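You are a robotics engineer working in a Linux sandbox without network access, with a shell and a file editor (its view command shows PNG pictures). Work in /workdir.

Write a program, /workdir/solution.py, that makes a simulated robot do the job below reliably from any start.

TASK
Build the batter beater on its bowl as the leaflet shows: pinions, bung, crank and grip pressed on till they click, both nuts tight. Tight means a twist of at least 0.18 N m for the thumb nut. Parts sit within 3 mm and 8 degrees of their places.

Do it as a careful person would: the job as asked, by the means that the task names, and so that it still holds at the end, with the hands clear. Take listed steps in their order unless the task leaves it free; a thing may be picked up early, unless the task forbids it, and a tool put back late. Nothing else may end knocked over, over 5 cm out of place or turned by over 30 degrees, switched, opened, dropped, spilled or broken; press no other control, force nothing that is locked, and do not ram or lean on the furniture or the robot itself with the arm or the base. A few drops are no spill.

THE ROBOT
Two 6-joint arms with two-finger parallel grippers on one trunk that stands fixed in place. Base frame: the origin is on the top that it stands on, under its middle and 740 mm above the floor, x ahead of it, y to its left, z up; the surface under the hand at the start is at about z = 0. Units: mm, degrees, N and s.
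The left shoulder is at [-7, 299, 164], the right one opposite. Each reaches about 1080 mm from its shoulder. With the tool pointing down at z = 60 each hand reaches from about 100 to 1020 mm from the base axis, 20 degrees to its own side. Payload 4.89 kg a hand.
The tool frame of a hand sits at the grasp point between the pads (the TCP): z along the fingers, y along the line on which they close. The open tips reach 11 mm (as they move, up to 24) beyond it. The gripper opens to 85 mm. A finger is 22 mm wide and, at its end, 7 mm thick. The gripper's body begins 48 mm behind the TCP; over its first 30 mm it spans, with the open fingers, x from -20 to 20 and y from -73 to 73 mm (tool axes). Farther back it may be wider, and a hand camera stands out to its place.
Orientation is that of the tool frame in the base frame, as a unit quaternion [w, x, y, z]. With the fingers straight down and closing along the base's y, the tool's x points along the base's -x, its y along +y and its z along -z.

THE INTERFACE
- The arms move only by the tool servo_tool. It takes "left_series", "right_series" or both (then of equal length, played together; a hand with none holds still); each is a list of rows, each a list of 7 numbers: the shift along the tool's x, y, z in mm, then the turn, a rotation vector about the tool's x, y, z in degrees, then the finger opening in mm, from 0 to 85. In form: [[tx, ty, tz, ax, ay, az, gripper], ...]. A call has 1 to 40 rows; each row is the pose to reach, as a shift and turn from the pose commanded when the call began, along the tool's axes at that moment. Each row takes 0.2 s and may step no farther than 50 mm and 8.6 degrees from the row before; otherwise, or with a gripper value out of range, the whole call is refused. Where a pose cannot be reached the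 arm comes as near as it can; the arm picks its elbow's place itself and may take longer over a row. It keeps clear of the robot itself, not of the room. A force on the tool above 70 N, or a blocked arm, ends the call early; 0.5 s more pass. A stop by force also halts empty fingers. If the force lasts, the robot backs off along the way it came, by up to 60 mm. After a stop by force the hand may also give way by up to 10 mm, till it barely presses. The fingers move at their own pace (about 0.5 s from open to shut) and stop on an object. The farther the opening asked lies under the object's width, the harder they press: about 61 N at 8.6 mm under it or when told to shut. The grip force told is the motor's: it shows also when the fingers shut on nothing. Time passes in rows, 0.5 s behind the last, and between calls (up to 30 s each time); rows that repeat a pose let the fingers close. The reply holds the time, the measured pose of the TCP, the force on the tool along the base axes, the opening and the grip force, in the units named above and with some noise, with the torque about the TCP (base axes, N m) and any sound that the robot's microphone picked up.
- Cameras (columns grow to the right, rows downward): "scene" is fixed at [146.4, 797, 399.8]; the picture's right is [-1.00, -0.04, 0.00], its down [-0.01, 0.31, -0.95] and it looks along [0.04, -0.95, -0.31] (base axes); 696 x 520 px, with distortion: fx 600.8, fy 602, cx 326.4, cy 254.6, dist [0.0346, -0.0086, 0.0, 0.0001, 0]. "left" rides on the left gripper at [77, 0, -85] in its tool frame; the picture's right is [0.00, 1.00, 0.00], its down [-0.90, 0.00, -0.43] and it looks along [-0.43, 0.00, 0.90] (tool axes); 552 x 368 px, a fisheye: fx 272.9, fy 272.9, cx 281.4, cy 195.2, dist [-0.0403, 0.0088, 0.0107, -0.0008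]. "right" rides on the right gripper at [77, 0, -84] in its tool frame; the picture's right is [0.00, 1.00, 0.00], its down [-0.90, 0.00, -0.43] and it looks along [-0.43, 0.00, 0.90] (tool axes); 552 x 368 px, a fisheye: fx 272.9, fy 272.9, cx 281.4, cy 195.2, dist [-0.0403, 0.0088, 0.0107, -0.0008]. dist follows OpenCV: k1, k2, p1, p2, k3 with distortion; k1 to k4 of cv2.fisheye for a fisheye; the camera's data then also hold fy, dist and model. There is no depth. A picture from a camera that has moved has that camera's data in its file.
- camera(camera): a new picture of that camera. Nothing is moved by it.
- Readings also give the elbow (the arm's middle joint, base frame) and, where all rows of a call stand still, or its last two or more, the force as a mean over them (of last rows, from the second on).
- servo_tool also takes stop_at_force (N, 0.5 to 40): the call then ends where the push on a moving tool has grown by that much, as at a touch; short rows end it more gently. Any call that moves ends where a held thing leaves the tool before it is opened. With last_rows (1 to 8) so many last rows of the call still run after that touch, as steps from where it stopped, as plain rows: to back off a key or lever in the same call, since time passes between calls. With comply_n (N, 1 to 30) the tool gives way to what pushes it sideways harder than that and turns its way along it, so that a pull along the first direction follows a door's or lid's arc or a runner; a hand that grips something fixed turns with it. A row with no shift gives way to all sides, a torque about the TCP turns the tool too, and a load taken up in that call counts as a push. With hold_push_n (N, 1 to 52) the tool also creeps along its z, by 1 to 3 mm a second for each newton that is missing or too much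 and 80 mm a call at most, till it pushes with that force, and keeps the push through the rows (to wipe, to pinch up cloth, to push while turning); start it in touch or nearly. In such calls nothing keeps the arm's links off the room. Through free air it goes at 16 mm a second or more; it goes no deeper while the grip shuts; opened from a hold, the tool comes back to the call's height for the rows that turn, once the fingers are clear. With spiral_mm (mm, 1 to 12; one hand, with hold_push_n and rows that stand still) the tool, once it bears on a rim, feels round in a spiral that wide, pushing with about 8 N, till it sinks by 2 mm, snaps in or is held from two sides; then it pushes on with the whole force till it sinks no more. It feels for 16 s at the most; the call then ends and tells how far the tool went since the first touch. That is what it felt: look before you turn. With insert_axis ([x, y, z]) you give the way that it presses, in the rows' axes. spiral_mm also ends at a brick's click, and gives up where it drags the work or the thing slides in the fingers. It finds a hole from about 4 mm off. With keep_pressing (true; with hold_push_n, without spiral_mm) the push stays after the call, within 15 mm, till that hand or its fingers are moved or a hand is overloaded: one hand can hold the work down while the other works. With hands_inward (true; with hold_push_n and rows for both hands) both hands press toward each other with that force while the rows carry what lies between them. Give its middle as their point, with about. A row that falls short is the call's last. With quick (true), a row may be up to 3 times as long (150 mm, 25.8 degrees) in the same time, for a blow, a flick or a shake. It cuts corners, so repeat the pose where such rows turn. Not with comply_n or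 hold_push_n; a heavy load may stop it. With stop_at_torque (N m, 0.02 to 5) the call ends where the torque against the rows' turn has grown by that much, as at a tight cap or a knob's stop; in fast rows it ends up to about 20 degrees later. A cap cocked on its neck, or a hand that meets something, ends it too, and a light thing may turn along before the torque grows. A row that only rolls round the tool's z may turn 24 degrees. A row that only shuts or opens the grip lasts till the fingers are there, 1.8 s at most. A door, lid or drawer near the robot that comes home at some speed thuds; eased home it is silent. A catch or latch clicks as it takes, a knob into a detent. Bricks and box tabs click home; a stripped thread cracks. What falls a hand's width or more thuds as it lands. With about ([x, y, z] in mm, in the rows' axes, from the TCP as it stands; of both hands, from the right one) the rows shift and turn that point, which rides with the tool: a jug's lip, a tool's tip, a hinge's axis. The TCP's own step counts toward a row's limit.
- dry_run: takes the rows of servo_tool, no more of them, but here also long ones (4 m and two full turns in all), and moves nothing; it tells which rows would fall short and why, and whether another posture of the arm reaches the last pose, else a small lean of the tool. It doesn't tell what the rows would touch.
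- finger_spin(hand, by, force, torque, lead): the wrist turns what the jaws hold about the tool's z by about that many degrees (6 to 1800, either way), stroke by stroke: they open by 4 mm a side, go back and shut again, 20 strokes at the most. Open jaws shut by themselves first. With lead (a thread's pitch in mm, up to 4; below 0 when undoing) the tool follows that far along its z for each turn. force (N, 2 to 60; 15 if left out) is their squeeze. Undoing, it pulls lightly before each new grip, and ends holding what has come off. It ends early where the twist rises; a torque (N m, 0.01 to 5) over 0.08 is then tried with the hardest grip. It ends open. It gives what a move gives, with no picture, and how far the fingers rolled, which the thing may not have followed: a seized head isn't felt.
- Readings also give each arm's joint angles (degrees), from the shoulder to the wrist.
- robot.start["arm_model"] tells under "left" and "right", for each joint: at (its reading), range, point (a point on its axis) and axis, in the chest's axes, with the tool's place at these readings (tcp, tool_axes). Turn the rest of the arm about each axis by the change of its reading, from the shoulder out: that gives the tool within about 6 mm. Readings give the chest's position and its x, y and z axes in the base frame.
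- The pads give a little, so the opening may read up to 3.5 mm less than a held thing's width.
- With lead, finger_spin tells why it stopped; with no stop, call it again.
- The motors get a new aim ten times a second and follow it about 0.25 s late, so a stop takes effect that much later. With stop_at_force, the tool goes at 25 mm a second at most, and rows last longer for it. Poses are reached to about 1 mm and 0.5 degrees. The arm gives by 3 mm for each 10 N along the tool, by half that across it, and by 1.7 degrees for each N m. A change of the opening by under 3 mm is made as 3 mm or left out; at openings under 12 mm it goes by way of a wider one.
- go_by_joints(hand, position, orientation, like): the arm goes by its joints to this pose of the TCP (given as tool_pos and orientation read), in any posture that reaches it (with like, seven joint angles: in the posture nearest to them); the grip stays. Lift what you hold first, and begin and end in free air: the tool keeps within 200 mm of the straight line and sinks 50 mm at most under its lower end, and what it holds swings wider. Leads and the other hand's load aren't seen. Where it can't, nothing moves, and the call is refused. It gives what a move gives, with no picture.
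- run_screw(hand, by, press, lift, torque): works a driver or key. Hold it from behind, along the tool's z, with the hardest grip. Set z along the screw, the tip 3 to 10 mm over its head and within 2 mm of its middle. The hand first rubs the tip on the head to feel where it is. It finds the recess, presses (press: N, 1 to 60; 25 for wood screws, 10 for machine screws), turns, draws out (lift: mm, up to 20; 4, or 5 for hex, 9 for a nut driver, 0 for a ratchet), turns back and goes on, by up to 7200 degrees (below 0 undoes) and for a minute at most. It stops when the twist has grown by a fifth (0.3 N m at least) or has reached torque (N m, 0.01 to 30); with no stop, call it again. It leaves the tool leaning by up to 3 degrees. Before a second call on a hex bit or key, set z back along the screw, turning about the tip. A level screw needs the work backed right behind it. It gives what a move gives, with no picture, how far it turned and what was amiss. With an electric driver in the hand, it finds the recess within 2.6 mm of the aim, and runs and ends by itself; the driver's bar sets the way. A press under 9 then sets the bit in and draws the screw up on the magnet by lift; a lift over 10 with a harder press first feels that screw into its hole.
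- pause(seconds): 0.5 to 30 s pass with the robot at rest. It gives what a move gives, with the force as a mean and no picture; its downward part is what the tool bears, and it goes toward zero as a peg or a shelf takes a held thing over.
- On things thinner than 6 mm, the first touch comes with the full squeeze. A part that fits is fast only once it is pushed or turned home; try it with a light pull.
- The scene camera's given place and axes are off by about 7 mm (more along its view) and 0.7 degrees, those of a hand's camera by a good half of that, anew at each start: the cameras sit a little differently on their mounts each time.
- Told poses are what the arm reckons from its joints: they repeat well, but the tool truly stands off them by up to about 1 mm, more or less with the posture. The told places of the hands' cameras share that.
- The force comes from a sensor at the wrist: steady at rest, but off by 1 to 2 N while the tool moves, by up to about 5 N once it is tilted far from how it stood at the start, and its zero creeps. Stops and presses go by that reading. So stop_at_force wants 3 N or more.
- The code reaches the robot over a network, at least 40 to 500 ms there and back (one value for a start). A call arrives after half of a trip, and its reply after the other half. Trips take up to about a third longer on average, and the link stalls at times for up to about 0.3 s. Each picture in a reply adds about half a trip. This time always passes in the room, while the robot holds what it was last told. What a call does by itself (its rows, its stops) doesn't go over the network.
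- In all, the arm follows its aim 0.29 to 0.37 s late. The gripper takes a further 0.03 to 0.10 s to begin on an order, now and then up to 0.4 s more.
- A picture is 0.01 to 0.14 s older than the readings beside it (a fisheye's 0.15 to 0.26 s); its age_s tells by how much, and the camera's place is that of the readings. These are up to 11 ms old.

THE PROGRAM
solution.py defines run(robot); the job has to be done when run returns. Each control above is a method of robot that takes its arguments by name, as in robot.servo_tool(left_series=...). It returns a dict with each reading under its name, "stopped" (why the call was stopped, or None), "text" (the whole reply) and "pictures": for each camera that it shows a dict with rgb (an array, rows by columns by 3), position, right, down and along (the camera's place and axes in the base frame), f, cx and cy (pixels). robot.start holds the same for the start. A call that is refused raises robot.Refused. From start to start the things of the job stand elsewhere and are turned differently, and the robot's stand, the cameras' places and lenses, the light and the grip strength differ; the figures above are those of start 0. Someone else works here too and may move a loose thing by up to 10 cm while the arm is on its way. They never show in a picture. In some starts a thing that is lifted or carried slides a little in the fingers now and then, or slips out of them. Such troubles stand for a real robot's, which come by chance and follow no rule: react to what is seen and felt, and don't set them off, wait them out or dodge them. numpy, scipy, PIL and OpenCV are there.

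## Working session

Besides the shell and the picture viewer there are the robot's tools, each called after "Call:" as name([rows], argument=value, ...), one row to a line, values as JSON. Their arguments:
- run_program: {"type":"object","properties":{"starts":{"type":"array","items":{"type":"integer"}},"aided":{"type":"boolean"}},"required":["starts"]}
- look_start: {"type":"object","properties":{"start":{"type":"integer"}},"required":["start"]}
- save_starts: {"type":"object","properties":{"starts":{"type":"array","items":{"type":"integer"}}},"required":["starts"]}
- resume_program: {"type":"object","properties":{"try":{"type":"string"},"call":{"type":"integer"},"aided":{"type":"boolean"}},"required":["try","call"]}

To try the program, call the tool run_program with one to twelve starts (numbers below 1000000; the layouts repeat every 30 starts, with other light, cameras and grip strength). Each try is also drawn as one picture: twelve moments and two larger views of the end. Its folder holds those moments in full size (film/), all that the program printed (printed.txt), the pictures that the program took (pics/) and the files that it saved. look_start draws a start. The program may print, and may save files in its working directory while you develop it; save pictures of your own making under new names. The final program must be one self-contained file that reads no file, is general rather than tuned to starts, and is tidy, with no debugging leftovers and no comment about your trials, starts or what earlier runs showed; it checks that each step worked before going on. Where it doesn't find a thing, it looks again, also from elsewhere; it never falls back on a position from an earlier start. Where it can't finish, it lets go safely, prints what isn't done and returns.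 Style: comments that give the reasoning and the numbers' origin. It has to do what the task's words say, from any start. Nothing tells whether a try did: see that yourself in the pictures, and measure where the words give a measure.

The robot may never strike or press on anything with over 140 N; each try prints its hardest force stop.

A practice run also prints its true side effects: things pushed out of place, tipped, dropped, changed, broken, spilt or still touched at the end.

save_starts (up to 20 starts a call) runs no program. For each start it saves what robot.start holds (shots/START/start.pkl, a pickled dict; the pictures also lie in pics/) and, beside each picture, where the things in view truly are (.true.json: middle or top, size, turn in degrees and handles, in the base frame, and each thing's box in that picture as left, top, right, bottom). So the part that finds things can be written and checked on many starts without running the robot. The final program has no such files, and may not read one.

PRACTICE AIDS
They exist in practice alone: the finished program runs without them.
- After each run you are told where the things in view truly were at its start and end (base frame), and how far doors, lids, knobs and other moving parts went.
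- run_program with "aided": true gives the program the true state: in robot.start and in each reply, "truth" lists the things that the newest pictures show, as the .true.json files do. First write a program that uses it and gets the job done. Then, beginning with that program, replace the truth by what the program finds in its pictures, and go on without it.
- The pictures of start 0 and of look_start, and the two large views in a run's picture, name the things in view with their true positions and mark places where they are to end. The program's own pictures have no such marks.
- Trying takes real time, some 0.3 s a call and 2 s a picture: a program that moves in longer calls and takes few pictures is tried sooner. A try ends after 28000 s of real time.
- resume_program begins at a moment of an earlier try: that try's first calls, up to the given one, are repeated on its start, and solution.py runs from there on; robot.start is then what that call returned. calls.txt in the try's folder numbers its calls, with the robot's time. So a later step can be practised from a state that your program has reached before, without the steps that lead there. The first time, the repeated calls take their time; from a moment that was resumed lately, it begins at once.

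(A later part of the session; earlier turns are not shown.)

View /workdir/m.png

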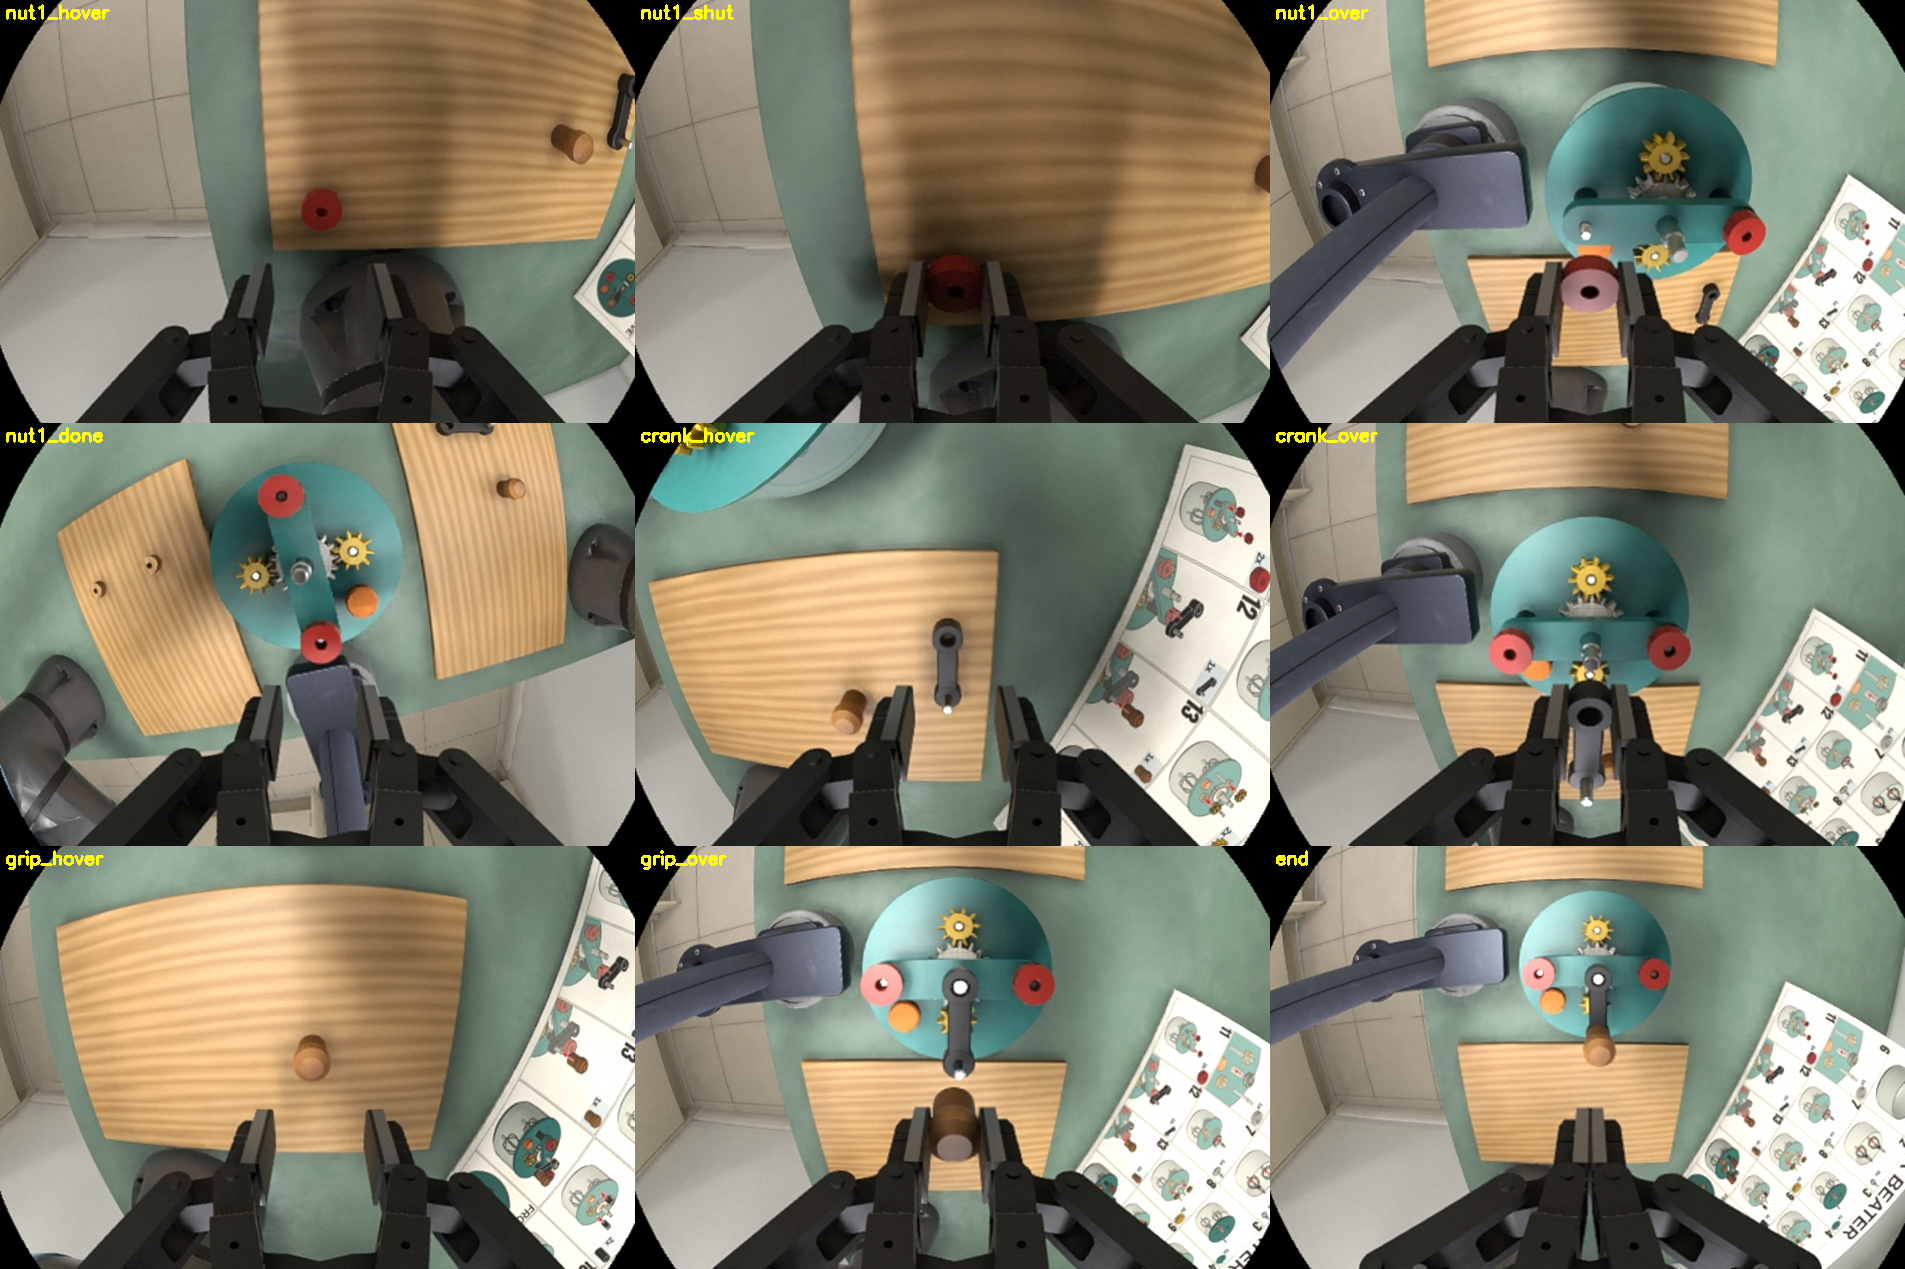

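```bash
mkdir -p /workdir/sol && cd /workdir && cat > sol/head.py <<'E'
"""Build the batter beater on its bowl, in the leaflet's order."""
import math
from dataclasses import dataclass, field

import cv2
import numpy as np
from scipy.spatial.transform import Rotation


class Trouble(Exception):
    """A step could not be done."""


# ---------------------------------------------------------------- geometry

def rigid(x=0.0, y=0.0, z=0.0, yaw=0.0):
    """4 x 4 pose of an upright thing."""
    c, s = math.cos(math.radians(yaw)), math.sin(math.radians(yaw))
    return np.array([[c, -s, 0, x], [s, c, 0, y], [0, 0, 1, z], [0, 0, 0, 1.0]])


def twist(six):
    """4 x 4 pose from a shift (mm) and a rotation vector (degrees)."""
    pose = np.eye(4)
    pose[:3, :3] = cv2.Rodrigues(np.radians(np.asarray(six[3:], float)))[0]
    pose[:3, 3] = six[:3]
    return pose


def apply(pose, points):
    return np.asarray(points, float) @ pose[:3, :3].T + pose[:3, 3]


def yaw_of(pose):
    return math.degrees(math.atan2(pose[1, 0], pose[0, 0]))


def tilt_of(pose):
    return math.degrees(math.acos(np.clip(pose[2, 2], -1, 1)))


def wrap(angle, period=360.0):
    """The angle brought to within half a period of zero."""
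    return (angle + period / 2) % period - period / 2


def heading(yaw):
    return np.array([math.cos(math.radians(yaw)), math.sin(math.radians(yaw))])


def apart(a, b):
    """Level distance between two poses."""
    return float(np.hypot(*(a[:2, 3] - b[:2, 3])))
E
cat > sol/motion.py <<'E'


# ---------------------------------------------------------------- the arms

FINGERS_DOWN = np.diag([-1.0, 1.0, -1.0])
GIVE = 0.39  # mm that the command runs ahead of the tool for each N of push along it


def tool_frame(pose):
    """4 x 4 frame of [x, y, z, yaw, pitch, roll]; at zero angles the fingers point down, the camera is to -x."""
    frame = np.eye(4)
    frame[:3, :3] = Rotation.from_euler('ZYX', [pose[3], -pose[4], pose[5]], degrees=True).as_matrix() @ FINGERS_DOWN
    frame[:3, 3] = pose[:3]
    return frame


def tool_pose(frame, near_yaw):
    """The reverse of tool_frame, with the yaw counted on from near_yaw."""
    yaw, pitch, roll = Rotation.from_matrix(frame[:3, :3] @ FINGERS_DOWN).as_euler('ZYX', degrees=True)
    return np.array([*frame[:3, 3], near_yaw + wrap(yaw - near_yaw), -pitch, roll])


class Arm:
    """Moves one hand through poses given in the base frame.

    servo_tool's rows count from the commanded pose, which is never told. `aim` stands in for it and is drawn
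    toward each reading, so the servo's steady error of up to 1 mm is made up for by the next move.
    """

    def __init__(self, robot, hand, yaw=0.0):
        self.robot, self.hand = robot, hand
        self.sounds = []
        self.opening = 85.0
        self.read(robot.start, yaw)
        self.aim = self.pose.copy()

    def read(self, reply, near_yaw):
        w, x, y, z = reply[self.hand + '_orientation']
        self.frame = np.eye(4)
        self.frame[:3, :3] = Rotation.from_quat([x, y, z, w]).as_matrix()
        self.frame[:3, 3] = reply[self.hand + '_tool_pos']
        self.pose = tool_pose(self.frame, near_yaw)
        self.gap = reply[self.hand + '_finger_gap']
        self.force = np.array(reply[self.hand + '_force'])
        self.moment = np.array(reply[self.hand + '_moment'])
        self.stopped = reply['stopped']
        self.short = any('out of reach' in key for key in reply)
        if 'heard' in reply:
            self.sounds.append(reply['heard'])

    def path(self, way, step, turn):
        """Poses at most step mm and turn degrees apart; a short waypoint keeps the remaining values."""
        poses, a = [], self.aim
        for point in way:
            b = np.r_[point, a[len(point):]].astype(float)
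            count = max(1, math.ceil(np.linalg.norm(b[:3] - a[:3]) / step), math.ceil(np.linalg.norm(b[3:] - a[3:]) / turn))
            poses += [a + (b - a) * (i + 1) / count for i in range(count)]
            a = b
        return poses

    def rows(self, poses):
        back = np.linalg.inv(tool_frame(self.aim))
        steps = [back @ tool_frame(pose) for pose in poses]
        return {self.hand + '_series': [
            [*map(float, s[:3, 3]), *map(float, Rotation.from_matrix(s[:3, :3]).as_rotvec(degrees=True)), float(self.opening)]
            for s in steps]}

    def reaches(self, *way):
        return self.robot.dry_run(**self.rows(self.path(way, 80, 30)))['text'].startswith('every row')

    def move(self, *way, opening=None, step=40.0, turn=8.0, rest=0, **options):
        """Go through the waypoints, then rest for so many rows. True if nothing stopped the hand."""
        if opening is not None:
            self.opening = float(np.clip(opening, 0, 85))
        poses = self.path(way or [self.aim], step, turn)
        poses += [poses[-1]] * rest
        while poses:
            # One call holds 40 rows, and its rotation vectors have to stay under half a turn.
            count = min(40, next((i for i, pose in enumerate(poses) if abs(pose[3] - self.aim[3]) > 170), 40))
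            now, poses = poses[:count], poses[count:]
            reply = self.robot.servo_tool(**self.rows(now), **options)
            self.read(reply, (self.aim[3] + now[-1][3]) / 2)
            self.track(now[-1], options)
            if self.stopped or self.short:
                return False
        return True

    def track(self, goal, options):
        """Bring the stand-in for the commanded pose up to date after a call."""
        push = self.force[2] if self.force[2] > 3 else 0.0
        if self.stopped or self.short or 'spiral_mm' in options:
            self.aim = self.pose.copy()
            self.aim[2] -= GIVE * push
        elif push or 'hold_push_n' in options:
            # A pressing arm bends sideways and springs back afterwards, so only the height is taken over.
            self.aim = goal.copy()
            self.aim[2] = self.pose[2] - GIVE * push
        else:
            # Readings scatter by 0.3 mm from move to move; beyond 1 mm the difference is no scatter.
            error = self.pose - goal
            self.aim = self.pose - np.clip(0.35 * error, -0.35, 0.35)

    def to_height(self, z, **options):
        return self.move([*self.aim[:2], z], **options)
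E
cat > dev/log.py <<'E'


# ---- development only
import pickle as _pickle, time as _time
_move = Arm.move
def _logged(self, *way, **kw):
    ok = _move(self, *way, **kw)
    goal = np.r_[way[-1], [np.nan]*(6-len(way[-1]))] if way else np.full(6, np.nan)
    err = [round(float(e), 1) for e in self.pose-goal if e == e]
    opts = {k: v for k, v in kw.items() if k not in ('step', 'turn', 'rest')}
    print(f"  {self.hand[0]} {_STATE['t']:.0f}s #{_STATE['n']}", np.round(self.pose, 1).tolist(), 'err', err, 'F', self.force.tolist(), 'Mz', self.moment[2], 'gap', self.gap, _STATE['gf'].get(self.hand), opts or '', _STATE['extra'] or '')
    return ok
Arm.move = _logged
_STATE = dict(t=0, n=0, pics=0, gf={}, extra=None, truth=None, tool={}, gap={})
class _Spy:
    def __init__(self, robot): self._r = robot
    def __getattr__(self, name):
        f = getattr(self._r, name)
        if name not in ('servo_tool', 'camera', 'dry_run', 'pause', 'finger_spin', 'go_by_joints'): return f
        def call(**kw):
            rep = f(**kw); _STATE['n'] += 1
            if 'time_s' in rep: _STATE['t'] = rep['time_s']
            if 'left_gripper_force' in rep:
                for h in ('left', 'right'):
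                    _STATE['gf'][h] = rep[h+'_gripper_force']; _STATE['tool'][h] = rep[h+'_tool_pos'], rep[h+'_orientation']; _STATE['gap'][h] = rep[h+'_finger_gap']
                skip = ('text', 'pictures', 'truth', 'chest axes', 'chest position', 'stopped')
                _STATE['extra'] = {k[:40]: ('force' if isinstance(v, str) and 'changed by as much' in v else v) for k, v in rep.items() if k not in skip and not k.startswith(('left_', 'right_', 'time')) and 'allow a turn' not in k}
            if name == 'camera':
                h = kw['camera']; d = dict(rep['pictures'][h]); t = rep.get('truth')
                _STATE['truth'] = d['truth'] = (t['things'] if isinstance(t, dict) else t) or []
                d['tool'] = _STATE['tool'].get(h); d['gap'] = _STATE['gap'].get(h); d['hand'] = h; d['call'] = _STATE['n']
                d['png'] = cv2.imencode('.png', d.pop('rgb'))[1]
                _pickle.dump(d, open(f"p{_STATE['pics']:03d}.pkl", 'wb')); print(f"  pic p{_STATE['pics']:03d} #{_STATE['n']}"); _STATE['pics'] += 1
            return rep
        return call
def _truth(name):
    return [t for t in _STATE['truth'] if name in t['name']]
_run = run
def run(robot):
    _run(_Spy(robot))
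E
cat > dev/s1.py <<'E'


def run(robot):
    l, r = Arm(robot, 'left'), Arm(robot, 'right')
    def look(a, *way, **kw):
        a.move(*way, rest=2, **kw); robot.camera(camera=a.hand)
    def park(a):
        k = 1 if a.hand == 'left' else -1
        a.move([170, 110*k, 480, -90*k, 0, 0], [100, 120*k, 620], [-20, 170*k, 680], [-130, 240*k, 680])
    for a in (l, r): a.to_height(max(360, a.aim[2]))
    l.move([330, 150, 380, -45, 0, 0], [260, 180, 400, -60]); park(l)
    look(r, [330, -400, 380, 20, 0, 0], [260, -180, 340, 60], [200, 0, 260, 90], [160, 40, 210])
    B = np.array(_truth('bowl')[0]['centre'][:2])
    look(r, [150, 240, 230, 90])
    D = np.array(_truth('gear deck')[0]['centre'][:2]); W = sorted(t['centre'][:2] for t in _truth('whisk head'))
    for yaw, z, off in ((90, 125, 50), (135, 170, 50), (180, 125, 50), (215, 150, 40)):
        look(r, [*r.aim[:2], max(r.aim[2], 170)], [*(D+off*heading(yaw)), max(z, 170), yaw], [*(D+off*heading(yaw)), z], opening=60)
    look(r, [*r.aim[:2], 180], [*W[0], 170, 90], opening=34)
    look(r, [W[0][0], W[0][1], 99], step=20)
    look(r, [*r.aim[:2], 190], [B[0]-40, B[1], 170, 180], opening=60)
    r.move([170, -60, 260, 90]); park(r)
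    l.move([-20, 170, 680, -90, 0, 0], [100, 120, 620], [170, 110, 480], [200, 0, 300])
    look(l, [140, -190, 200, -90])
    T = {t['name']+str(i): t['centre'] for i, t in enumerate(_STATE['truth'])}
    look(l, [110, -270, 200, -90])
    for name, z in (('gear washer', 110), ('crank grip', 122), ('small pinion', 110)):
        c = _truth(name) or [dict(centre=v) for k, v in T.items() if name in k]
        look(l, [*c[0]['centre'][:2], 125], [*c[0]['centre'][:2], z], opening=40)
        look(l, [*c[0]['centre'][:2], z-72], step=25)
        l.to_height(125)
E
cat sol/head.py sol/motion.py dev/s1.py dev/log.py > solution.py && python3 -c "import solution"
```

```text
(no output)
```

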